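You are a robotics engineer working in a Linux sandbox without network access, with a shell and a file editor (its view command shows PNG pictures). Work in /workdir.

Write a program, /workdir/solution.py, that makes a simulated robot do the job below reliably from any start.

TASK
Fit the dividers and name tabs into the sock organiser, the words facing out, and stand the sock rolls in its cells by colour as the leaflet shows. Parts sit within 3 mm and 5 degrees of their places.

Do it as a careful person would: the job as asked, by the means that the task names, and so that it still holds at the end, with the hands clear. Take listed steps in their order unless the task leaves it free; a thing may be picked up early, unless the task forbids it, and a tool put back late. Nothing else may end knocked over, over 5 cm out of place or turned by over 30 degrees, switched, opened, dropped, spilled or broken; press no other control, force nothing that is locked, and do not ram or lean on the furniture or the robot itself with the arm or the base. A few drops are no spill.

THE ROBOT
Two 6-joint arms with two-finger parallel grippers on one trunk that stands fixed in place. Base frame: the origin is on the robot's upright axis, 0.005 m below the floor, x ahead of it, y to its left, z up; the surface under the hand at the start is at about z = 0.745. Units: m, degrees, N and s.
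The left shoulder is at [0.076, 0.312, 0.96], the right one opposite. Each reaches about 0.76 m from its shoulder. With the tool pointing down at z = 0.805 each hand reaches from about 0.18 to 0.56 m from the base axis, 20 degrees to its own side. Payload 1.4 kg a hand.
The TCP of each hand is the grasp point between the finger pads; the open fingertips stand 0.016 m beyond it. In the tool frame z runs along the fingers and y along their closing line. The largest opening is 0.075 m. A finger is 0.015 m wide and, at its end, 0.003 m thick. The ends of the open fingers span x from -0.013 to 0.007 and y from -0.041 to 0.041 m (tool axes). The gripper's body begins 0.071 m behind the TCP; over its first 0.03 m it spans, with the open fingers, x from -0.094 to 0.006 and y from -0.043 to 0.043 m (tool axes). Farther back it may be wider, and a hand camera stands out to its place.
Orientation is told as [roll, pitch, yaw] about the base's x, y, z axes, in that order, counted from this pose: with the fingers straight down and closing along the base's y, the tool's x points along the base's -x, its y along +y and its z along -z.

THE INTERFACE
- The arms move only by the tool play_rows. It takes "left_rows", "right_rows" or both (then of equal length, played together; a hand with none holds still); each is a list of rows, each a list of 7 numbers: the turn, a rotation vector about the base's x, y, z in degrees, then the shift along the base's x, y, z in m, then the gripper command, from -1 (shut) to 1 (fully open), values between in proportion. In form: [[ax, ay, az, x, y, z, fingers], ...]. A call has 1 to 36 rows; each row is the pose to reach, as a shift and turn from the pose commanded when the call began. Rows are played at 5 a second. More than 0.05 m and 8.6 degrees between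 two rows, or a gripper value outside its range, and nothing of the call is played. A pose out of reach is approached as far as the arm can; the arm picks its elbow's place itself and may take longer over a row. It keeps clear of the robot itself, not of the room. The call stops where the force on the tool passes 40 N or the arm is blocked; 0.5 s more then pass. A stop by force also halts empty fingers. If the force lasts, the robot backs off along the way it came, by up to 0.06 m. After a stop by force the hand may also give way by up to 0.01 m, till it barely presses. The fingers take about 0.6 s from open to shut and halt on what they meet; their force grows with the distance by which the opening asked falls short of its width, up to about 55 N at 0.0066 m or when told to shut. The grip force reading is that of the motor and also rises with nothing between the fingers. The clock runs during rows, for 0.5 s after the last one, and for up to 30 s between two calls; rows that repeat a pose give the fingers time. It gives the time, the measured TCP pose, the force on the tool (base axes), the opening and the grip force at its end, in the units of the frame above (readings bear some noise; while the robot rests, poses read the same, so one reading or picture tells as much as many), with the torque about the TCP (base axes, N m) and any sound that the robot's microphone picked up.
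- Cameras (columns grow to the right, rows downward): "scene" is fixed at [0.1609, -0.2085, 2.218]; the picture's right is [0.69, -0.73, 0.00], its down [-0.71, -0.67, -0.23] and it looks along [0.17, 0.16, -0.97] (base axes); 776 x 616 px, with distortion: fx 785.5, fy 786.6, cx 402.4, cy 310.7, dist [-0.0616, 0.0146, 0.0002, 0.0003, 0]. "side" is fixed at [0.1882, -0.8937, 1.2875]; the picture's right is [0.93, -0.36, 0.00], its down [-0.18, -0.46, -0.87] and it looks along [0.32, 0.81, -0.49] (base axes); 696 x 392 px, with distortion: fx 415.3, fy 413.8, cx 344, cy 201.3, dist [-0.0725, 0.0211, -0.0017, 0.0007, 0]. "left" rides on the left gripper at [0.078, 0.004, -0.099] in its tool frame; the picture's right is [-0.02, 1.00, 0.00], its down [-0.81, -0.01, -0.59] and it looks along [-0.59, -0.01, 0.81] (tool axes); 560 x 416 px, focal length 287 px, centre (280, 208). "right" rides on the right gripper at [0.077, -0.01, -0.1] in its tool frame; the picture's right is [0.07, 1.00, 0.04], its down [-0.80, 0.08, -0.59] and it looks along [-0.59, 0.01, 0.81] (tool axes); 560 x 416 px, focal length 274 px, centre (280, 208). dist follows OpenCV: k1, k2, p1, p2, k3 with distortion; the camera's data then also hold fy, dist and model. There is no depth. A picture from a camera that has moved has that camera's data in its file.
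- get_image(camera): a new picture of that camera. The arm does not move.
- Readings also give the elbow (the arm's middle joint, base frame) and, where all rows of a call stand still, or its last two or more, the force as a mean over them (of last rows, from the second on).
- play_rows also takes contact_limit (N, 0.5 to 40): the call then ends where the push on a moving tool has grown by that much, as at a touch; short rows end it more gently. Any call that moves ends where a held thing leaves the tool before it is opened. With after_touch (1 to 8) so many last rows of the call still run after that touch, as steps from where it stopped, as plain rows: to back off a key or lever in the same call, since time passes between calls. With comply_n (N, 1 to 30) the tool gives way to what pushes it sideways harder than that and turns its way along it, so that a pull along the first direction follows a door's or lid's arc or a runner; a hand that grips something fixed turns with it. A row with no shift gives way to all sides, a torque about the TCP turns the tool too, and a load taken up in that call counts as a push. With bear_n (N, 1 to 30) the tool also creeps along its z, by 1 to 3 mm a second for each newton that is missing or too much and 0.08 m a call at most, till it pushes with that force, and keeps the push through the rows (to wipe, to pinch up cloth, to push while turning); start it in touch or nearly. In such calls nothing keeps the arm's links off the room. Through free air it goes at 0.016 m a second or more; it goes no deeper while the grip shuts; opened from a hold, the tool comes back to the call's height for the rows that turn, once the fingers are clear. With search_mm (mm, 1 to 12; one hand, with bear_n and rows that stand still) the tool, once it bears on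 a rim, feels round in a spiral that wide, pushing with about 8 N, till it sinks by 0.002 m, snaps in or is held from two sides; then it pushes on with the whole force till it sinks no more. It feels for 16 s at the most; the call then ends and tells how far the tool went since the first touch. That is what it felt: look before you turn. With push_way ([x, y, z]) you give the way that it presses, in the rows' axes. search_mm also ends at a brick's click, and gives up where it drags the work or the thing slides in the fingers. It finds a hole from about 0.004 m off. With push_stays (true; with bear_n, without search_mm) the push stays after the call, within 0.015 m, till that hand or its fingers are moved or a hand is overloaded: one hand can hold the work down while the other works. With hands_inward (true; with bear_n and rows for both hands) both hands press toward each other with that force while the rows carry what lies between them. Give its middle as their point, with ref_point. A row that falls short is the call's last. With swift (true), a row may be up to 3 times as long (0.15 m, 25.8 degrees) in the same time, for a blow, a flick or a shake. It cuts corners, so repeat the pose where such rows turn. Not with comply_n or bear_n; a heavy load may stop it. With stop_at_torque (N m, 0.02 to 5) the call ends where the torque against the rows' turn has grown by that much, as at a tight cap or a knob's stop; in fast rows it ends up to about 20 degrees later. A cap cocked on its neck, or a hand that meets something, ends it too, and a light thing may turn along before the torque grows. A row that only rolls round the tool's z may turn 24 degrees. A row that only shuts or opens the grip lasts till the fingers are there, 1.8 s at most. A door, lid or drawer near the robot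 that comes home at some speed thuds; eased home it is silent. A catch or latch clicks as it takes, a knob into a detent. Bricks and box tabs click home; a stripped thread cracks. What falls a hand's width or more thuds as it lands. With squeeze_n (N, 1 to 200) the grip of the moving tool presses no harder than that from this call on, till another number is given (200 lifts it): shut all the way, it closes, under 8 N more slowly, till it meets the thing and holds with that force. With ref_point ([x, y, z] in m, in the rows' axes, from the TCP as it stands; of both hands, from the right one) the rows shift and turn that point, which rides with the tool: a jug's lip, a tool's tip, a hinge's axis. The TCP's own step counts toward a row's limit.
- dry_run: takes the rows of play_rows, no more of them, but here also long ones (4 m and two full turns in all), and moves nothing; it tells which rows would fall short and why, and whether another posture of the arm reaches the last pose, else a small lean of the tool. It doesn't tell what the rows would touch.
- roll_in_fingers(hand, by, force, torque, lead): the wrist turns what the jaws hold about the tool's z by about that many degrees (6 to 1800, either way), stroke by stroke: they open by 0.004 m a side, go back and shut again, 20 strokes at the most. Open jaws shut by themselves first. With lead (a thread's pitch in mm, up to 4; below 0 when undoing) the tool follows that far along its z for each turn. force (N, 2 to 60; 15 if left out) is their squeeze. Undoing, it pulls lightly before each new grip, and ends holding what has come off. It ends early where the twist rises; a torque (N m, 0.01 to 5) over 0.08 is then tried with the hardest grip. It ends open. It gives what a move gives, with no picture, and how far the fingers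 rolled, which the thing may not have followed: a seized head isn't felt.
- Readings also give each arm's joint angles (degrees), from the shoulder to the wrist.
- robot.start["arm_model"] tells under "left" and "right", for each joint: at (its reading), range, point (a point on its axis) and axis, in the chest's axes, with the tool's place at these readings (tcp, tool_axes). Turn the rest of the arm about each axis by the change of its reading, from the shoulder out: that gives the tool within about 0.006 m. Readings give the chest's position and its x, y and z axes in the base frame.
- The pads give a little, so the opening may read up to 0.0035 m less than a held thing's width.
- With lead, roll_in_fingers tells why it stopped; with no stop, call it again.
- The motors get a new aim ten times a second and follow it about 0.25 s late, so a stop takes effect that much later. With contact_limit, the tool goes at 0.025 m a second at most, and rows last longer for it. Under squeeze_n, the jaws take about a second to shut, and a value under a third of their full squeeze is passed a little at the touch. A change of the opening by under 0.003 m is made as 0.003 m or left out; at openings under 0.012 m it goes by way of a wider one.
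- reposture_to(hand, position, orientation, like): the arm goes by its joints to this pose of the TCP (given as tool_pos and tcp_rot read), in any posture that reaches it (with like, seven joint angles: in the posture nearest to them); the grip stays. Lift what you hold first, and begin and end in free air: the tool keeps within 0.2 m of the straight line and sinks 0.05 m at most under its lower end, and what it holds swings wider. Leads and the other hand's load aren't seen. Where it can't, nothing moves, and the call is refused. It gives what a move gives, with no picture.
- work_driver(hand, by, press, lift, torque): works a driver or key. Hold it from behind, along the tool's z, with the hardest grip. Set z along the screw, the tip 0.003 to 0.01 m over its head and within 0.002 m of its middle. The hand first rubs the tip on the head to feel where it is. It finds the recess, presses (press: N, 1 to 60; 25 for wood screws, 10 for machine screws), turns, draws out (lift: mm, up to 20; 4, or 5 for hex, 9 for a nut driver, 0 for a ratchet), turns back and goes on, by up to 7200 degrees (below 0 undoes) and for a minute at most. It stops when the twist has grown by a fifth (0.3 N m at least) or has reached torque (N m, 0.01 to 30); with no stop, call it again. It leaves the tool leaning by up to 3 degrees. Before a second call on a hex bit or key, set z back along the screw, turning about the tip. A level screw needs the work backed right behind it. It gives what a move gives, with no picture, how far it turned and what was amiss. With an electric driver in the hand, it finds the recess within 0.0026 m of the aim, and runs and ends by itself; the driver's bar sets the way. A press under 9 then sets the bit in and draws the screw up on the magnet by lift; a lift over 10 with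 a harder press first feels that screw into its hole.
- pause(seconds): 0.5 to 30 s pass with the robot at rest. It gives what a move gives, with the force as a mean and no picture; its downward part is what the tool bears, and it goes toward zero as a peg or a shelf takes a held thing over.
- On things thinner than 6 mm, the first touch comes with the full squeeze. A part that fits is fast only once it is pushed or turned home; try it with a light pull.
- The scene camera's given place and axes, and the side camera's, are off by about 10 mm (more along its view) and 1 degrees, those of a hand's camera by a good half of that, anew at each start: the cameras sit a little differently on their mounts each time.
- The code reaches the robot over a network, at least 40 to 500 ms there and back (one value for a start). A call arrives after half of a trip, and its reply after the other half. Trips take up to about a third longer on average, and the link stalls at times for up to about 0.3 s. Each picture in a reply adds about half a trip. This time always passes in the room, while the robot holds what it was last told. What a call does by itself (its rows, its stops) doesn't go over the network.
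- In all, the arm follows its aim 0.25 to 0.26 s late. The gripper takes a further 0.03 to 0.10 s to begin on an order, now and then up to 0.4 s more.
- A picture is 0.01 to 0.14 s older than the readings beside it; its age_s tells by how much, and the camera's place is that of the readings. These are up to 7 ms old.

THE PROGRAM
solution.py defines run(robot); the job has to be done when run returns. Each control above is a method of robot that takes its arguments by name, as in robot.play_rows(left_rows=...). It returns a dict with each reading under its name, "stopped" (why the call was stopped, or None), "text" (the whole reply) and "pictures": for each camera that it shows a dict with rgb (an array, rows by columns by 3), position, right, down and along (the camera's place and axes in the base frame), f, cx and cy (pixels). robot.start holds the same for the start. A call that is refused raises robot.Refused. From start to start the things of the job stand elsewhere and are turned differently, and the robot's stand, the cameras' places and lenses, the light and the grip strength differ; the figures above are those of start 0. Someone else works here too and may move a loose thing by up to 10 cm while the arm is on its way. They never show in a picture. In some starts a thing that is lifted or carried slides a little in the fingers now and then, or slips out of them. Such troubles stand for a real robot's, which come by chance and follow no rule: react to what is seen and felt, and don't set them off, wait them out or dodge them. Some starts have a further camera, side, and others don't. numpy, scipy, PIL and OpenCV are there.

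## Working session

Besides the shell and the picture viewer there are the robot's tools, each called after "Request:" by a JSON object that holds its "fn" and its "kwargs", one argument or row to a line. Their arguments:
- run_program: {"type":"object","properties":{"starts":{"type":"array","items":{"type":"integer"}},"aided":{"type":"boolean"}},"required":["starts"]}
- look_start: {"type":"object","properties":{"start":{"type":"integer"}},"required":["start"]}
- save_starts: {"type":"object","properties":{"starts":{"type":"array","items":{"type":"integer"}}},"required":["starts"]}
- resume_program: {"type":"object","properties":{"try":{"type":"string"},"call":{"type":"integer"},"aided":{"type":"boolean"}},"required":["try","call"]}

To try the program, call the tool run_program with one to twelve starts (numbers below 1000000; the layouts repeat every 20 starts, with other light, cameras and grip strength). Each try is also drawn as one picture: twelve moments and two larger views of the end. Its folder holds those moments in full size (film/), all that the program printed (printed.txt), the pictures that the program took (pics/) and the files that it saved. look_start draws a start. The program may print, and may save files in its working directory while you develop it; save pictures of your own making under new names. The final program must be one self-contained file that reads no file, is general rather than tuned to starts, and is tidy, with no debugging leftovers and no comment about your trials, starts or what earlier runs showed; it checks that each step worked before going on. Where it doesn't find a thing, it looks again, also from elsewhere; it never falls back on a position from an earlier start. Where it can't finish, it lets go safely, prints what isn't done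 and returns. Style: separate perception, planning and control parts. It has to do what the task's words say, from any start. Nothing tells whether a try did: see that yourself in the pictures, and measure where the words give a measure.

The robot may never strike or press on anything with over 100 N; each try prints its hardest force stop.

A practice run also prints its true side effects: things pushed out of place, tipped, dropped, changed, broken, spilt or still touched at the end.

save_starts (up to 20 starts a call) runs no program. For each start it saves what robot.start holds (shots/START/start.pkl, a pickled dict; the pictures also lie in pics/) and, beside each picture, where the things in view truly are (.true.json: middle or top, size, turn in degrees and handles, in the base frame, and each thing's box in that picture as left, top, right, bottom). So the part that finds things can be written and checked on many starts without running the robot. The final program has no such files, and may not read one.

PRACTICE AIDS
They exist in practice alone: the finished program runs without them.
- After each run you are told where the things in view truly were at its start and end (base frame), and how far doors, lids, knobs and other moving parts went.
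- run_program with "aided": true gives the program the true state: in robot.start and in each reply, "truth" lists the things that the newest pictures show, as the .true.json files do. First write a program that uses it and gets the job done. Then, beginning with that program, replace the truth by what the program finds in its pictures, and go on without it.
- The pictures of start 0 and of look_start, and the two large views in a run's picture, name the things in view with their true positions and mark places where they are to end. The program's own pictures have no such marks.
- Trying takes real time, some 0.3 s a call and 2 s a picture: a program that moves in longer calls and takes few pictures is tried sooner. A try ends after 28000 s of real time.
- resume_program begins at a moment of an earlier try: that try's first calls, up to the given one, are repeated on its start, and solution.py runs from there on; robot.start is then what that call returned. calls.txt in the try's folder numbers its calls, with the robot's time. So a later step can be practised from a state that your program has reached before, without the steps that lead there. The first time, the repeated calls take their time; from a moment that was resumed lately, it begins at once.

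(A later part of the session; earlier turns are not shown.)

```bash
cd /workdir && wc -l src/*.py && cat build.py dev.py ed.py ex9.py
```

```text
  112 src/a_geom.py
   64 src/b_kin.py
  140 src/c_shape.py
  105 src/d_models.py
  282 src/e_fit.py
  148 src/f_find.py
  102 src/g_calib.py
  198 src/h_space.py
  171 src/i_plan.py
   36 src/j_goal.py
  135 src/k_arm.py
  141 src/l_crew.py
   70 src/l_scout.py
  120 src/m_move.py
 1824 total
import glob,sys,re
src=''.join(open(f).read() for f in sorted(glob.glob('src/*.py')))
dev=open('dev.py').read()
open('sol.py','w').write(src+dev)
if len(sys.argv)>1:
    if sys.argv[1]=='final':
        out=re.sub(r'(?m)^\s*(log|keep)\(.*\n','',src).rstrip()+'\n'
    else: out=src+dev+''.join('\n\n'+open(f).read() for f in sys.argv[1:] if f!='dev')
    open('solution.py','w').write(out)


import pickle,time
np.set_printoptions(precision=2,suppress=True,linewidth=170)
KEPT=[]
def log(*a): print(*a)
def keep(name,view,**more):
    KEPT.append(dict(name=name,picture=dict(rgb=view.rgb,f=view.focal[0],fy=view.focal[1],cx=view.centre[0]+.5,cy=view.centre[1]+.5,dist=view.dist,position=view.told[:3,3],right=view.told[:3,0],down=view.told[:3,1],along=view.told[:3,2]),pose=view.pose,blocked=np.packbits(view.blocked),**more))
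def sub(f,a,b,n=1):
    s=open('src/'+f).read();assert a in s,(f,a);open('src/'+f,'w').write(s.replace(a,b) if n==0 else s.replace(a,b,n))
def cut(f,a,b,new):
    s=open('src/'+f).read();i=s.index(a);j=s.index(b,i+1) if b else len(s);open('src/'+f,'w').write(s[:i]+new+s[j:])
def run(robot):
    scene=Scene(sum(leaflet(),[]));crew=Crew(robot,scene);t0=time.process_time()
    try:
        crew.set_up()
        for arm in crew.arms:
            crew.calibrate(arm);crew.park(arm)
        print('cpu',time.process_time()-t0)
        Scout(crew).find_missing();print('cpu',time.process_time()-t0)
        for arm in crew.arms: crew.park(arm)
        crew.overview();print('missing',[str(p) for p in scene.missing()])
    except Exception:
        import traceback;print(traceback.format_exc())
    finally:
        pickle.dump(KEPT,open('log.pkl','wb'));print('\n'*3000)
```

```bash
cd /workdir && cat src/a_geom.py src/b_kin.py src/c_shape.py
```

```text
import functools
import itertools
from dataclasses import dataclass, field

import cv2
import numpy as np
from scipy import ndimage
from scipy.optimize import linear_sum_assignment
from scipy.sparse.csgraph import dijkstra
from scipy.spatial import ConvexHull, cKDTree
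from scipy.spatial.transform import Rotation

# =============================================================================
# Geometry: poses are 4 x 4 matrices, lengths are metres, angles are radians
# =============================================================================

MM = 0.001
DEG = np.pi / 180
X, Y, Z = np.eye(3)
TOOL_DOWN = np.diag([-1.0, 1.0, -1.0])


def rot(vector):
    """Rotation matrix (or matrices) of a rotation vector."""
    return Rotation.from_rotvec(np.array(vector, float).reshape(-1, 3)).as_matrix().reshape(np.shape(vector) + (3,))


def rotvec(matrix):
    return Rotation.from_matrix(np.array(matrix).reshape(-1, 3, 3)).as_rotvec().reshape(np.shape(matrix)[:-1])


def unit(v):
    return v / np.maximum(np.linalg.norm(v, axis=-1, keepdims=True), 1e-12)


def pose(position=(0, 0, 0), rotation=None):
    rotation = np.eye(3) if rotation is None else np.asarray(rotation)
    position = np.asarray(position, float)
    out = np.zeros(np.broadcast_shapes(position.shape[:-1], rotation.shape[:-2]) + (4, 4))
    out[..., :3, :3], out[..., :3, 3], out[..., 3, 3] = rotation, position, 1
    return out


def inv(t):
    back = np.swapaxes(t[..., :3, :3], -1, -2)
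    return pose(-(back @ t[..., :3, 3:])[..., 0], back)


def apply(t, points):
    return np.asarray(points) @ t[:3, :3].T + t[:3, 3]


def carried(poses, points):
    """The points as each of many poses places them."""
    return points @ np.swapaxes(poses[..., :3, :3], -1, -2) + poses[..., None, :3, 3]


def shifted(t, by):
    return pose(t[..., :3, 3] + by, t[..., :3, :3])


def nudged(t, step):
    """The pose after a small shift and turn, both in its own axes."""
    return t @ pose(step[..., :3], rot(step[..., 3:]))


def between(a, b):
    """The step that nudges pose a to pose b."""
    d = inv(a) @ b
    return np.concatenate([d[..., :3, 3], rotvec(d[..., :3, :3])], axis=-1)


def gap(a, b):
    """Distance and angle between two poses."""
    d = between(a, b)
    return np.linalg.norm(d[..., :3], axis=-1), np.linalg.norm(d[..., 3:], axis=-1)


def blend(a, b, fractions):
    """Poses on the straight way from a to b."""
    return nudged(a, np.asarray(fractions, float)[..., None] * between(a, b))


def heading(t):
    return np.arctan2(t[..., 1, 0], t[..., 0, 0])


def level(x, y, z, yaw):
    return pose((x, y, z), rot(Z * yaw))


def directions(count):
    """Unit vectors spread evenly over the sphere."""
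    z, around = 1 - (2 * np.arange(count) + 1) / count, np.arange(count) * np.pi * (3 - np.sqrt(5))
    return np.c_[np.sqrt(1 - z * z) * np.cos(around), np.sqrt(1 - z * z) * np.sin(around), z]


def turn_onto(a, b):
    """The least rotation that brings direction a to direction b."""
    axis = np.cross(a, b) + 1e-9 * X
    return rot(unit(axis) * np.arctan2(np.linalg.norm(axis, axis=-1), np.sum(a * b, axis=-1))[..., None])


def spun(turns, step, span=360):
    """The rotations, each turned about the vertical in steps of so many degrees."""
    return (rot(np.arange(0, span, step)[:, None, None] * DEG * Z) @ turns).reshape(-1, 3, 3)


def lattice(xs, ys, zs):
    return np.stack(np.meshgrid(xs, ys, zs, indexing="ij"), axis=-1).reshape(-1, 3)


class Kinematics:
    """One arm's chain. Its joints are counted: swing, shoulder, elbow, wrist pitch, wrist lean, roll."""

    READ = [0, 1, 3, 4, 5, 6]
    SQUARE = np.radians([0, 0, 90, 90, 90, 0])
    AXES = np.array([Z, Y, Y, Y, X, Z])

    def __init__(self, start, side):
        model = start["arm_model"][side]
        chest = pose(start["chest position"], np.array(start["chest axes"]).T)
        points, axes = np.array(model["point"])[self.READ], unit(np.array(model["axis"])[self.READ])
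        moved, joints, signs = chest, [], []
        for point, axis, nominal, turn in zip(points, axes, self.AXES, self.SQUARE - np.radians(model["at"])[self.READ]):
            joints.append(apply(moved, point))
            signs.append(np.sign(moved[:3, :3] @ axis @ nominal))
            moved = moved @ pose(point, rot(axis * turn)) @ pose(-point)
        self.signs = np.array(signs)
        self.limits = np.sort((np.radians(model["range"])[self.READ] - self.SQUARE[:, None]) * self.signs[:, None])
        joints = np.array(joints + [apply(moved, model["tcp"])])
        joints[:, 1] = joints[0, 1]
        joints[4, 0], joints[5, 2] = joints[5, 0], joints[4, 2]
        self.foot = joints[0]
        self.links = np.diff(joints, axis=0)

    def from_reading(self, degrees):
        return (np.radians(degrees)[self.READ] - self.SQUARE) * self.signs

    def frames(self, q):
        """The frame after each joint, then the tool's; q may be a stack of joint vectors."""
        q = np.asarray(q)
        out, t = [], pose(self.foot)
        for j in range(6):
            t = t @ pose(rotation=rot(q[..., j, None] * self.AXES[j]))
            out.append(t)
            t = t @ pose(self.links[j])
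        return out + [t @ pose(rotation=TOOL_DOWN)]

    def forward(self, q):
        return self.frames(q)[-1]

    def inverse(self, tool):
        """Elbow-up joints for tool poses, and whether the arm is long enough."""
        turn = tool[..., :3, :3] @ TOOL_DOWN
        wrist = tool[..., :3, 3] - turn @ self.links[5] - self.foot
        swing = np.arctan2(wrist[..., 1], wrist[..., 0])
        m = rot(-swing[..., None] * Z) @ turn
        pitch = np.arctan2(m[..., 0, 2], m[..., 2, 2])
        lean = -np.arcsin(np.clip(m[..., 1, 2], -1, 1))
        roll = np.arctan2(m[..., 1, 0], m[..., 1, 1])
        first, upper, fore, drop = (link[2] + 1j * link[0] for link in self.links[:4])
        span = wrist[..., 2] + 1j * np.hypot(wrist[..., 0], wrist[..., 1]) - first - drop * np.exp(1j * pitch)
        cosine = (abs(span) ** 2 - abs(upper) ** 2 - abs(fore) ** 2) / (2 * abs(upper) * abs(fore))
        bend = np.arccos(np.clip(cosine, -1, 1))
        elbow = bend - np.angle(fore / upper)
        shoulder = np.angle(span / (upper + fore * np.exp(1j * elbow)))
        q = np.stack([swing, shoulder, elbow, pitch - shoulder - elbow, lean, roll], axis=-1)
        return q, cosine < 1

    def room(self, q):
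        """The angle left to the nearest joint limit, or (counted at a third) to full stretch."""
        to_limit = np.minimum(q - self.limits[:, 0], self.limits[:, 1] - q).min(axis=-1)
        return np.minimum(to_limit, (q[..., 2] + np.arctan2(self.links[2, 0], self.links[2, 2])) / 3)


def block(xs, ys, zs):
    """Corners of a box, from its bounds in millimetres."""
    return np.array(list(itertools.product(xs, ys, zs)), float) * MM


def prism(outline, axis, bounds):
    """Corners of a flat outline drawn out along an axis, from millimetres."""
    return np.array([np.insert(np.array(p, float), axis, b) for p in outline for b in bounds]) * MM


class Shape:
    """A rigid body made of convex pieces, with points sampled along its sharp edges unless it is only a rough likeness."""

    SPACING = 1.0 * MM
    OUTLOOKS = directions(500)
    WOBBLE = 0.0

    def __init__(self, pieces, rough=False):
        self.pieces = pieces
        hulls = [ConvexHull(p) for p in pieces]
        self.planes = [np.unique(h.equations.round(6), axis=0) for h in hulls]
        self.bounds = np.array([(p.min(axis=0), p.max(axis=0)) for p in pieces])
        self.corners = np.concatenate(pieces)
        self.radius = np.linalg.norm(self.corners, axis=1).max()
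        self.faces = np.concatenate([h.points[h.simplices] for h in hulls])
        self.points = self.tangents = np.zeros((0, 3))
        if not rough:
            self._sample_edges([line for h in hulls for line in self._creases(h)])

    @staticmethod
    def _creases(hull):
        for i, neighbours in enumerate(hull.neighbors):
            for j in neighbours:
                if j > i and hull.equations[i, :3] @ hull.equations[j, :3] < 0.95:
                    yield hull.points[np.intersect1d(hull.simplices[i], hull.simplices[j])]

    def _sample_edges(self, lines):
        points, tangents = [], []
        for a, b in lines:
            n = round(np.linalg.norm(b - a) / self.SPACING)
            if n >= 2:
                points.append(a + (np.arange(n)[:, None] + 0.5) / n * (b - a))
                tangents.append(np.tile(unit(b - a), (n, 1)))
        points, tangents = np.concatenate(points), np.concatenate(tangents)
        u = unit(np.cross(tangents, (0.37, 0.59, 0.72)))
        v = np.cross(tangents, u)
        around = np.array([self.distance(points + 0.15 * MM * (np.cos(a) * u + np.sin(a) * v), MM) < 0
                           for a in np.arange(16) * np.pi / 8 + 0.1]).sum(axis=0)
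        sharp = (around != 8) & (around != 16)
        self.points, self.tangents = points[sharp], tangents[sharp]

    def edges(self, eye):
        """The points and tangents of the edges that an eye could see."""
        return self.points, self.tangents

    @functools.cache
    def skin(self, spacing):
        """Points that cover the surface."""
        points = []
        for a, b, c in self.faces:
            n = int(max(np.linalg.norm([b - a, c - b, a - c], axis=1)) / spacing * 2) + 2
            i, j = np.triu_indices(n)
            points.append(a + (i[:, None] * (c - b) + j[:, None] * (b - a)) / (n - 1))
        points = np.concatenate([self.corners, self.points] + points)
        tree, free = cKDTree(points), np.ones(len(points), bool)
        for k in range(len(points)):
            if free[k]:
                free[tree.query_ball_point(points[k], 0.8 * spacing)] = False
                free[k] = True
        return points[free]

    @functools.cache
    def aspect(self, index, count=48):
        """A few edge points, their tangents and as many surface points, as seen from one of the usual directions."""
        toward = self.OUTLOOKS[index]
        skin = self.skin(0.003)
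        skin = skin[~self.hides(toward, skin)]
        skin = skin[np.random.default_rng(0).permutation(len(skin))[np.arange(count) % len(skin)]] * 0.85
        points, tangents = self.edges(toward)
        seen = np.flatnonzero(~self.hides(toward, points))
        run = np.cumsum(np.linalg.norm(np.cross(tangents[seen], toward), axis=1))
        pick = seen[np.searchsorted(run, (np.arange(count) + 0.5) / count * run[-1])]
        return np.array([points[pick], tangents[pick], skin])

    def distance(self, points, limit):
        """How far points lie outside the body (negative inside), told up to a limit."""
        out = np.full(len(points), limit)
        near = np.flatnonzero(np.all((points > self.bounds[:, 0].min(axis=0) - limit)
                                     & (points < self.bounds[:, 1].max(axis=0) + limit), axis=1))
        close = points[near]
        for planes, (low, high) in zip(self.planes, self.bounds) if len(near) else ():
            hit = near[np.all((close > low - limit) & (close < high + limit), axis=1)]
            if len(hit):
                out[hit] = np.minimum(out[hit], (points[hit] @ planes[:, :3].T + planes[:, 3]).max(axis=1))
        return out

    def hides(self, eye, points):
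        """Which points the body hides from an eye."""
        rays = points - eye
        reach = 1 - 0.6 * MM / np.linalg.norm(rays, axis=1)
        hidden = np.zeros(len(points), bool)
        for planes in self.planes:
            rate = planes[:, :3] @ rays.T
            rate[rate == 0] = 1e-12
            at = -(planes[:, :3] @ eye + planes[:, 3] + 0.02 * MM)[:, None] / rate
            enter = np.where(rate < 0, at, 0).max(axis=0)
            hidden |= enter < np.minimum(np.where(rate > 0, at, 1).min(axis=0), reach)
        return hidden


class Drum(Shape):
    """A cylinder about z with chamfered ends and a slightly uneven outline, from millimetres."""

    WOBBLE = 1.0 * MM

    def __init__(self, radius, height, end_radius, side_height):
        angles = np.arange(32) * np.pi / 16
        rings = [(r, s * h / 2) for r, h in ((radius, side_height), (end_radius, height)) for s in (-1, 1)]
        super().__init__([np.array([(r * np.cos(a), r * np.sin(a), z) for r, z in rings for a in angles]) * MM])
        self.side = lattice([radius], [0], np.arange(-side_height / 2, side_height / 2)) * MM

    def edges(self, eye):
        aside = np.arccos(min(self.side[0, 0] / max(np.hypot(eye[0], eye[1]), MM), 1))
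        lines = [self.side @ rot(Z * (np.arctan2(eye[1], eye[0]) + s * aside)).T for s in (-1, 1)]
        return np.concatenate([self.points] + lines), np.concatenate([self.tangents, np.tile(Z, (2 * len(self.side), 1))])


@dataclass(eq=False)
class Thing:
    kind: str
    shape: Shape
    pose: np.ndarray
    colour: str = ""
    found: bool = True
    views: list = field(default_factory=list)

    def __str__(self):
        return f"{self.colour} {self.kind}".strip()
```

```bash
cd /workdir && cat src/d_models.py src/e_fit.py
```

```text
TABLE = -6 * MM
PITCH = 67.0
ROW_GAPS = (-PITCH, 0.0, PITCH)
COLUMN_GAPS = (-PITCH / 2, PITCH / 2)
RACKS = (-165, -207, -249, -291, -333)
POSTS = ((-85, -390), (0, -390), (85, -390))


def tray_shape():
    pieces = [block((-158.4, 158.4), (-423.5, 423.5), (-5, 0))]
    for s in (-1, 1):
        pieces += [block((s * 158.4, s * 165), (-430, 430), (-5, 4.6)), block((-158.4, 158.4), (s * 423.5, s * 430), (-5, 4.6))]
        pieces += [block((x - 9.8, x + 9.8), (y + s * 3.7, y + s * 11.7), (0, 15.8)) for y in RACKS for x in (-40, 40)]
    return Shape(pieces + [block((x - 3.9, x + 3.9), (y - 19.7, y + 19.7), (0, 25.7)) for x, y in POSTS])


def organiser_shape():
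    pieces = [block((-131.5, 131.5), (-98, 98), (0, 8))]
    for s in (-1, 1):
        pieces += [block((s * 131.5, s * 139.5), (-106, 106), (0, 52)), block((-131.5, 131.5), (s * 98, s * 106), (0, 52))]
        for k in (-1, 1):
            rib = [(k * 3, 8), (k * 7, 8), (k * 7, 51), (k * 5.7, 51), (k * 3, 45)]
            pieces += [prism([(x + a, z) for a, z in rib], 1, (s * 93.2, s * 98)) for x in ROW_GAPS]
            pieces += [prism([(y + a, z) for a, z in rib], 0, (s * 126.7, s * 131.5)) for y in COLUMN_GAPS]
    return Shape(pieces)


def divider_shape(length, notches, opening):
    """A board along x whose notches open upward (1) or downward (-1)."""
    def panel(a, b, way):
        outline = [(a, 0), (b, 0), (b, 19.5), (b - 2.5, 22), (a + 2.5, 22), (a, 19.5)]
        return prism([(x, z * way) for x, z in outline], 1, (-2.5, 2.5))

    ends = [-length / 2] + [x + s * 3 for x in notches for s in (-1, 1)] + [length / 2]
    return Shape([panel(ends[0], ends[-1], -opening)] + [panel(a, b, opening) for a, b in zip(ends[::2], ends[1::2])])


def tab_shape():
    """A clip along x whose longer leg, with the word, is on the side of -y."""
    def leg(side, end):
        outline = [(4.5, 8.3), (7.3, 8.3), (7.3, end), (6.8, end), (4.5, end + 3)]
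        return prism([(side * y, z) for y, z in outline], 0, (-18, 18))

    return Shape([block((-18, 18), (-7.3, 7.3), (8.3, 14)), leg(-1, -14), leg(1, -6)])


TRAY = tray_shape()
ORGANISER = organiser_shape()
SHORT_DIVIDER = divider_shape(193, COLUMN_GAPS, 1)
LONG_DIVIDER = divider_shape(260, ROW_GAPS, -1)
TAB = tab_shape()
ROLL = Drum(25, 62, 20, 53)


def spiral_marks():
    """Points on a roll's ends, and the way that its winding runs there."""
    turns = rot(np.arange(40)[:, None] * np.pi / 20 * Z)
    points = carried(pose(rotation=turns), lattice([6, 9, 12, 15], [0], [-31, 31]) * MM).reshape(-1, 3)
    return points, unit(np.cross(Z, points))


def letter_marks(side, heights):
    """Points on one of a tab's faces, and the way that the upright strokes of a word would run there."""
    points = lattice(np.arange(-12, 13), [side * 7.3], heights) * MM
    return points, np.tile(Z, (len(points), 1))


SPIRAL = spiral_marks()
WORD = letter_marks(-1, np.arange(-6, 1))
BLANK = tuple(map(np.concatenate, zip(letter_marks(-1, np.arange(6, 11)), letter_marks(1, np.arange(-3, 11)))))


def finger_shape(side):
    """A finger in the tool's axes with its pad at y = 0."""
    sections = [(16, -4, 6.5, 2.8), (1, -19, 7.5, 4.3), (-9, -27.5, 7.5, 6), (-24, -41.5, 8, 11), (-40, -63, 8, 18),
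                (-51, -93, 9, 22), (-71, -94, 10, 26)]
    rings = np.array([[(x, side * y, z) for x in (back, front) for y in (0, thick)] for z, back, front, thick in sections])
    return Shape([np.concatenate(pair) * MM for pair in zip(rings, rings[1:])], rough=True)


WIDEST = 0.075
FINGERS = {side: finger_shape(side) for side in (-1, 1)}
PALM = Shape([block((-94, 10), (-46, 46), (-95, -71)), block((-95, -70), (-18, 18), (-132, -95)),
              Drum(31, 110, 28, 104).corners[::4] + (-0.044, 0, -0.15)], rough=True)
LENS = Shape([block((-13, 13), (-13, 13), (-24, 2))], rough=True)
SHELF = Shape([block((-100, 163), (-425, 425), (825, 893))], rough=True)


def hand_parts(tool, opening):
    return [Thing("finger", FINGERS[s], tool @ pose(Y * s * opening / 2)) for s in (-1, 1)] + [Thing("palm", PALM, tool)]


def arm_parts(frames, camera):
    """Rough bodies of an arm's links and of its camera, from the frames of its joints."""
    def limb(a, b, radius):
        ball = unit(np.array([p for p in itertools.product((-1, 0, 1), repeat=3) if any(p)])) * radius
        return np.concatenate([a + ball, b + ball])

    at = [f[:3, 3] for f in frames]
    limbs = [limb(at[0] - 0.05 * Z, at[1], 0.05), limb(at[1], at[2], 0.05), limb(at[2], apply(frames[2], (0.06, 0, 0.06)), 0.05),
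             limb(apply(frames[2], (0.06, 0, 0.06)), at[3], 0.042), limb(at[3], apply(frames[3], (0.07, 0, -0.074)), 0.048),
             limb(apply(frames[6], (-0.03, 0, -0.13)), camera[:3, 3], 0.007)]
    return [Thing("arm", Shape(limbs, rough=True), pose()), Thing("camera", LENS, camera)]


class View:
    """One picture, with its camera's lens and pose and the parts of the robot that may stand in its way."""

    DIRECTIONS = 12

    def __init__(self, picture):
        self.rgb = np.ascontiguousarray(picture["rgb"], dtype=np.uint8)
        self.size = np.array(self.rgb.shape[1::-1])
        self.focal = np.array([picture["f"], picture.get("fy", picture["f"])], float)
        self.centre = np.array([picture["cx"], picture["cy"]]) - 0.5
        self.dist = np.array(picture.get("dist", np.zeros(5)), float)
        axes = np.array([picture["right"], picture["down"], picture["along"]]).T
        self.told = pose(picture["position"], rot(rotvec(axes)))
        self.pose, self.doubt = self.told, spread(0.3, 0.3, 0.3, 0.02, 0.02, 0.02)
        self.blocked = np.zeros(self.rgb.shape[:2], np.uint8)
        self.tones = cv2.GaussianBlur(np.sqrt(self.rgb.astype(np.float32) + 20) * 24, (0, 0), 0.7)
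        steps = np.linalg.norm(self.tones[::3, 2:] - self.tones[::3, :-2], axis=2) / 2
        self.grain = max(float(np.median(steps)), 0.6)

    def pixels(self, local):
        """Picture places of points given in the camera's axes."""
        depth = np.maximum(local[..., 2], 0.01)
        x, y = local[..., 0] / depth, local[..., 1] / depth
        if self.dist.any():
            k1, k2, p1, p2, k3 = self.dist
            r = np.minimum(x * x + y * y, 2.0)
            scale = 1 + r * (k1 + r * (k2 + r * k3))
            x, y = (x * scale + 2 * p1 * x * y + p2 * (r + 2 * x * x),
                    y * scale + 2 * p2 * x * y + p1 * (r + 2 * y * y))
        return np.stack([x, y], axis=-1) * self.focal + self.centre

    def project(self, points):
        return self.pixels(apply(inv(self.pose), points))

    def onto(self, pixels, height):
        """Where the rays through pixels meet a level plane."""
        lens = np.array([[self.focal[0], 0, self.centre[0]], [0, self.focal[1], self.centre[1]], [0, 0, 1]])
        flat = cv2.undistortPoints(np.array(pixels, float).reshape(-1, 1, 2), lens, self.dist)[:, 0]
        rays = np.c_[flat, np.ones(len(flat))] @ self.pose[:3, :3].T
        return self.pose[:3, 3] + rays * ((height - self.pose[2, 3]) / np.minimum(rays[:, 2], -1e-3))[:, None]

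    def shows(self, pixels, border=3):
        inside = np.all((pixels >= border) & (pixels <= self.size - 1 - border), axis=-1)
        at = np.clip(np.rint(pixels), 0, self.size - 1).astype(int)
        return inside & (self.blocked[at[..., 1], at[..., 0]] == 0)

    def sample(self, image, pixels):
        flat = pixels.reshape(len(pixels), -1, 2).astype(np.float32)
        values = cv2.remap(image, flat, None, cv2.INTER_LINEAR, borderMode=cv2.BORDER_REPLICATE)
        return values.reshape(pixels.shape[:-1] + image.shape[2:])

    def silhouette(self, things, grow=0):
        mask = np.zeros(self.rgb.shape[:2], np.uint8)
        for thing in things:
            for piece in thing.shape.pieces:
                local = apply(inv(self.pose) @ thing.pose, piece)
                if local[:, 2].max() > 0.02:
                    corners = np.rint(np.clip(self.pixels(local), -4000, 4000) * 8).astype(np.int32)
                    cv2.fillConvexPoly(mask, cv2.convexHull(corners), 1, shift=3)
        return cv2.dilate(mask, disc(grow)) if grow else mask

    @classmethod
    def bins(cls, along):
        return np.rint(np.arctan2(along[..., 0], -along[..., 1]) / np.pi * cls.DIRECTIONS).astype(int) % cls.DIRECTIONS

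    def oddness(self):
        """How much (0 to 1) each pixel's colour, whatever its brightness, differs from its surroundings."""
        ratio = np.log((cv2.GaussianBlur(self.rgb, (0, 0), 0.7) + np.float32(12)) / (cv2.medianBlur(self.rgb, 75) + np.float32(12)))
        return np.tanh(ratio.std(axis=2) / 0.115)

    def edge_maps(self):
        """For each direction of a normal, every pixel's distance to the nearest such edge."""
        smooth = cv2.GaussianBlur(self.tones, (0, 0), 0.7)
        gx, gy = (cv2.Sobel(smooth, cv2.CV_32F, *order) / 8 for order in ((1, 0), (0, 1)))
        xx, xy, yy = (gx * gx).sum(axis=2), (gx * gy).sum(axis=2), (gy * gy).sum(axis=2)
        angle, strength = np.arctan2(2 * xy, xx - yy) / 2, np.sqrt(xx + yy) / self.grain * 50
        edges = cv2.Canny((strength * np.cos(angle)).astype(np.int16), (strength * np.sin(angle)).astype(np.int16),
                          90, 170, L2gradient=True) > 0
        bins = np.rint(angle / np.pi * self.DIRECTIONS * 2).astype(np.int16)
        return np.array([cv2.distanceTransform((~edges | ((bins - 2 * k + 2) % (2 * self.DIRECTIONS) > 4)).astype(np.uint8),
                                               cv2.DIST_L2, 3) for k in range(self.DIRECTIONS)])


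def disc(radius):
    return cv2.getStructuringElement(cv2.MORPH_ELLIPSE, (2 * radius + 1, 2 * radius + 1))


class Sighting:
    """The edges of one thing that one view should show, and the picture's edges found beside them."""

    def __init__(self, view, thing, others, spacing=3.0, marks=None):
        self.view, self.thing = view, thing
        eye = apply(inv(thing.pose), view.pose[:3, 3])
        self.points, self.tangents = marks or thing.shape.edges(eye)
        self.wobble = thing.shape.WOBBLE * view.focal[0] / max(np.linalg.norm(eye), 0.1)
        local, pixels, along = self.seen_from(inv(view.pose) @ thing.pose)
        thinned = np.arange(len(local)) * 0.618034 % 1 < np.linalg.norm(along, axis=1) / spacing
        index = np.flatnonzero(view.shows(pixels) & (local[:, 2] > 0.03) & thinned)
        for other in dict.fromkeys([thing, *others]):
            if len(index):
                extent = view.project(apply(other.pose, other.shape.corners))
                behind = np.all((pixels[index] > extent.min(axis=0) - 2) & (pixels[index] < extent.max(axis=0) + 2), axis=1)
                if behind.any():
                    back = inv(other.pose)
                    behind[behind] = other.shape.hides(apply(back, view.pose[:3, 3]),
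                                                       apply(back @ thing.pose, self.points[index[behind]]))
                    index = index[~behind]
        self.points, self.tangents = self.points[index], self.tangents[index]

    def __len__(self):
        return len(self.points)

    def seen_from(self, relative, every=1):
        """Camera points, pixels and the edges' run in the picture, for one or many poses of the thing in the camera."""
        turn = np.swapaxes(relative[..., :3, :3], -1, -2)
        local = self.points[::every] @ turn + relative[..., None, :3, 3]
        pixels = self.view.pixels(local)
        return local, pixels, self.view.pixels(local + self.tangents[::every] @ turn * Shape.SPACING) - pixels

    def agreement(self, relative, blur, most=160):
        """How well (0 to 1) the edges lie on like edges of the picture, for each of many poses."""
        _, pixels, along = self.seen_from(relative, len(self) // most + 1)
        at = np.clip(np.rint(pixels), 0, self.view.size - 1).astype(int)
        near = 1 / (1 + (self.view.edge_maps[View.bins(along), at[..., 1], at[..., 0]] / blur) ** 2)
        return np.where(self.view.shows(pixels), near, 0.3).mean(axis=-1)

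    def measure(self, radius):
        """Finds the strongest steps of colour across each edge point."""
        view = self.view
        _, self.origins, along = self.seen_from(inv(view.pose) @ self.thing.pose)
        along = unit(along)
        self.normals = along[:, ::-1] * (1, -1)
        offsets = np.arange(-radius - 1.5, radius + 1.6, 0.5)
        line = self.origins[:, None] + offsets[:, None] * self.normals[:, None]
        profile = sum(view.sample(view.tones, line + k * along[:, None]) for k in (-1.3, 0, 1.3)) / 3
        step = np.linalg.norm(profile[:, 3:] - profile[:, :-3], axis=2) / 1.5 / view.grain
        before, here, after = step[:, :-2], step[:, 1:-1], step[:, 2:]
        peaks = np.where((here >= before) & (here > after) & (here > 1.6), here, 0)
        places = offsets[2:-3] + 0.25 + 0.25 * (before - after) / np.minimum(before - 2 * here + after, -1e-6)
        best = np.argsort(-peaks, axis=1)[:, :3]
        self.offsets = np.take_along_axis(places, best, axis=1)
        strength = np.take_along_axis(peaks, best, axis=1)
        self.quality = strength ** 2 / (strength ** 2 + 16)

    def residuals(self, spread):
        """Pixel misses, their weights, and how they change with the camera's pose and with the thing's."""
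        relative = inv(self.view.pose) @ self.thing.pose
        local = apply(relative, self.points)
        misses = ((self.view.pixels(local) - self.origins) * self.normals).sum(axis=1)[:, None] - self.offsets
        weights = self.quality / (1 + (misses / spread) ** 2) ** 2
        pick = np.arange(len(self)), weights.argmax(axis=1)
        across = self.normals * self.view.focal / local[:, 2:]
        pull = np.c_[across, -(across * local[:, :2]).sum(axis=1) / local[:, 2]]
        own = pull @ relative[:3, :3]
        return misses[pick], weights[pick], -np.c_[pull, np.cross(local, pull)], np.c_[own, np.cross(self.points, own)]


def spread(x, y, z, about_x, about_y, about_z):
    """A pose's covariance in its own axes, from deviations in millimetres and degrees."""
    return np.diag(np.square([x * MM, y * MM, z * MM, about_x * DEG, about_y * DEG, about_z * DEG]))


@dataclass
class Fit:
    covariance: dict
    matches: dict

    def support(self, subject=None):
        """The share of the expected edge points that were found, and their number."""
        weights = np.concatenate([[0.0]] + [w for pair, w in self.matches.items() if subject is None or subject in pair])
        return weights.mean(), weights.sum()

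    def merit(self, subject=None):
        """How many more edge points were found than clutter would give."""
        share, count = self.support(subject)
        return count - 0.35 * count / max(share, 1e-6)


def refine(priors, pairs, scenery, radii=(4, 2, 1.5), spacing=3.0):
    """Moves the views and things in priors ({subject: (mean pose, covariance)}) till the edges of the pairs fit."""
    slots = {subject: slice(6 * k, 6 * k + 6) for k, subject in enumerate(priors)}
    size = 6 * len(slots)
    for radius in radii:
        sightings = [s for s in (Sighting(view, thing, scenery, spacing) for view, thing in pairs) if len(s)]
        for s in sightings:
            s.measure(round(2 * np.hypot(radius, s.wobble)) / 2)
        for width in np.array([1, 0.8, 0.6, 0.5, 0.5]) * radius + 0.25:
            normal, slope, matches = np.zeros((size, size)), np.zeros(size), {}
            for subject, (mean, covariance) in priors.items():
                weight = np.linalg.inv(covariance)
                normal[slots[subject], slots[subject]] = weight
                slope[slots[subject]] = weight @ between(mean, subject.pose)
            for s in sightings:
                misses, weights, *changes = s.residuals(np.hypot(width, s.wobble))
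                matches[s.view, s.thing] = weights
                jacobian = np.zeros((len(s), size))
                for subject, change in zip((s.view, s.thing), changes):
                    if subject in slots:
                        jacobian[:, slots[subject]] = change
                weighted = jacobian.T * weights / (width ** 2 + s.wobble ** 2)
                normal += weighted @ jacobian
                slope += weighted @ misses
            step = -np.linalg.solve(normal, slope)
            for subject, slot in slots.items():
                subject.pose = nudged(subject.pose, step[slot])
    covariance = np.linalg.inv(normal)
    return Fit({subject: covariance[slot, slot] for subject, slot in slots.items()}, matches)


def search(subject, guesses, jitter, sightings, blurs, keep=4):
    """The few best of many guessed poses of a view or thing, improved by shaking them ever less."""
    rng = np.random.default_rng(len(guesses))
    root = np.linalg.cholesky(jitter)
    sightings = [s for s in sightings if len(s)]
    total = sum(map(len, sightings))

    def score(poses, blur):
        return sum((len(s) * s.agreement(inv(poses) @ s.thing.pose if s.view is subject else inv(s.view.pose) @ poses,
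                                         blur, 1 + 200 * len(s) // total) for s in sightings), np.zeros(poses.shape[:-2]))

    scores = np.concatenate([score(guesses[k:k + 1000], blurs[0]) for k in range(0, len(guesses), 1000)])
    best = guesses[np.argsort(-scores)[:10 * keep]]
    for blur, count in zip(blurs, np.geomspace(8 * keep, keep, len(blurs)).round().astype(int)):
        for _ in range(2):
            steps = rng.normal(size=(len(best), 24, 6)) @ root.T * blur / blurs[0]
            steps[:, 0] = 0
            brood = nudged(best[:, None], steps)
            scores = score(brood, blur)
            best = brood[np.arange(len(best)), scores.argmax(axis=1)]
        best = best[np.argsort(-scores.max(axis=1))[:count]]
    return best


class Chart:
    """A view's evidence for unknown things, laid out on a level plane, where sliding a shape over the table is a mere shift.

    Its layers tell the nearness of unexplained edges for each direction, and lastly how oddly coloured each spot is.
    """

    CELL, HEIGHT = 1.5 * MM, 0.02
    CORNER, CELLS = np.array([-0.4, -0.8]), np.array([620, 1070])

    def __init__(self, view, known):
        self.view, self.eye = view, view.pose[:3, 3]
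        spots = lattice(*(a + np.arange(n) * self.CELL for a, n in zip(self.CORNER, self.CELLS)), [self.HEIGHT])
        local = apply(inv(view.pose), spots).reshape(*self.CELLS, 3)
        pixels = view.pixels(local)
        shown, miss = view.shows(pixels), np.maximum(2 * MM * view.focal[0] / np.maximum(local[..., 2], 0.1), 1.2).astype(np.float32)
        layers = [1 / (1 + (view.sample(edges, pixels) / miss) ** 2) for edges in self._unexplained(known)]
        layers = [near - 0.7 * (cv2.blur(near, (27, 27)) - 0.2) for near in layers] + [view.sample(view.oddness, pixels)]
        self.layers = np.array([np.where(shown, cv2.convertScaleAbs(np.maximum(layer, 0), alpha=255), np.uint8(90)) for layer in layers])

    def _unexplained(self, known):
        explained = np.zeros(self.view.edge_maps.shape, np.uint8)
        for thing in known:
            _, pixels, along = Sighting(self.view, thing, known, 1).seen_from(inv(self.view.pose) @ thing.pose)
            columns, rows = np.rint(pixels).astype(int).T
            explained[(View.bins(along) + np.arange(-1, 2)[:, None]) % View.DIRECTIONS, rows, columns] = 3
        return np.maximum(self.view.edge_maps, [cv2.dilate(layer, disc(2)) for layer in explained])

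    def _address(self, points):
        rays = points - self.eye
        spots = self.eye[:2] + rays[..., :2] * (self.HEIGHT - self.eye[2]) / np.minimum(rays[..., 2:], -MM)
        return (np.rint(np.clip((spots - self.CORNER) / self.CELL, 0, self.CELLS - 1)) @ (self.CELLS[1], 1)).astype(np.int32)

    def sweep(self, shape, turns, places, colourful=False):
        """How well a shape fits, for each of many rotations (rows) at each of many nearby places (columns)."""
        centre = places.mean(axis=0)
        aspects = np.array([shape.aspect(int(index)) for index in ((self.eye - centre) @ turns @ Shape.OUTLOOKS.T).argmax(axis=1)])
        points, tangents, skin = np.moveaxis(aspects @ np.swapaxes(turns, 1, 2)[:, None], 1, 0)
        layers = View.bins(self.view.project(centre + points + tangents * MM) - self.view.project(centre + points))
        probes = self._address(centre + points) + (layers * self.layers[0].size).astype(np.int32)
        if colourful:
            probes = np.hstack([probes, self._address(centre + skin[:, ::3]) + View.DIRECTIONS * self.layers[0].size])
        shifts, which = np.unique(self._address(places) - self._address(centre), return_inverse=True)
        sums = [self.layers.take(some[..., None] + shifts, mode="clip").sum(axis=1, dtype=np.uint16)
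                for some in np.array_split(probes, len(probes) * len(shifts) // 20000 + 1)]
        return np.concatenate(sums)[:, which] / np.float32(255 * probes.shape[1])
```

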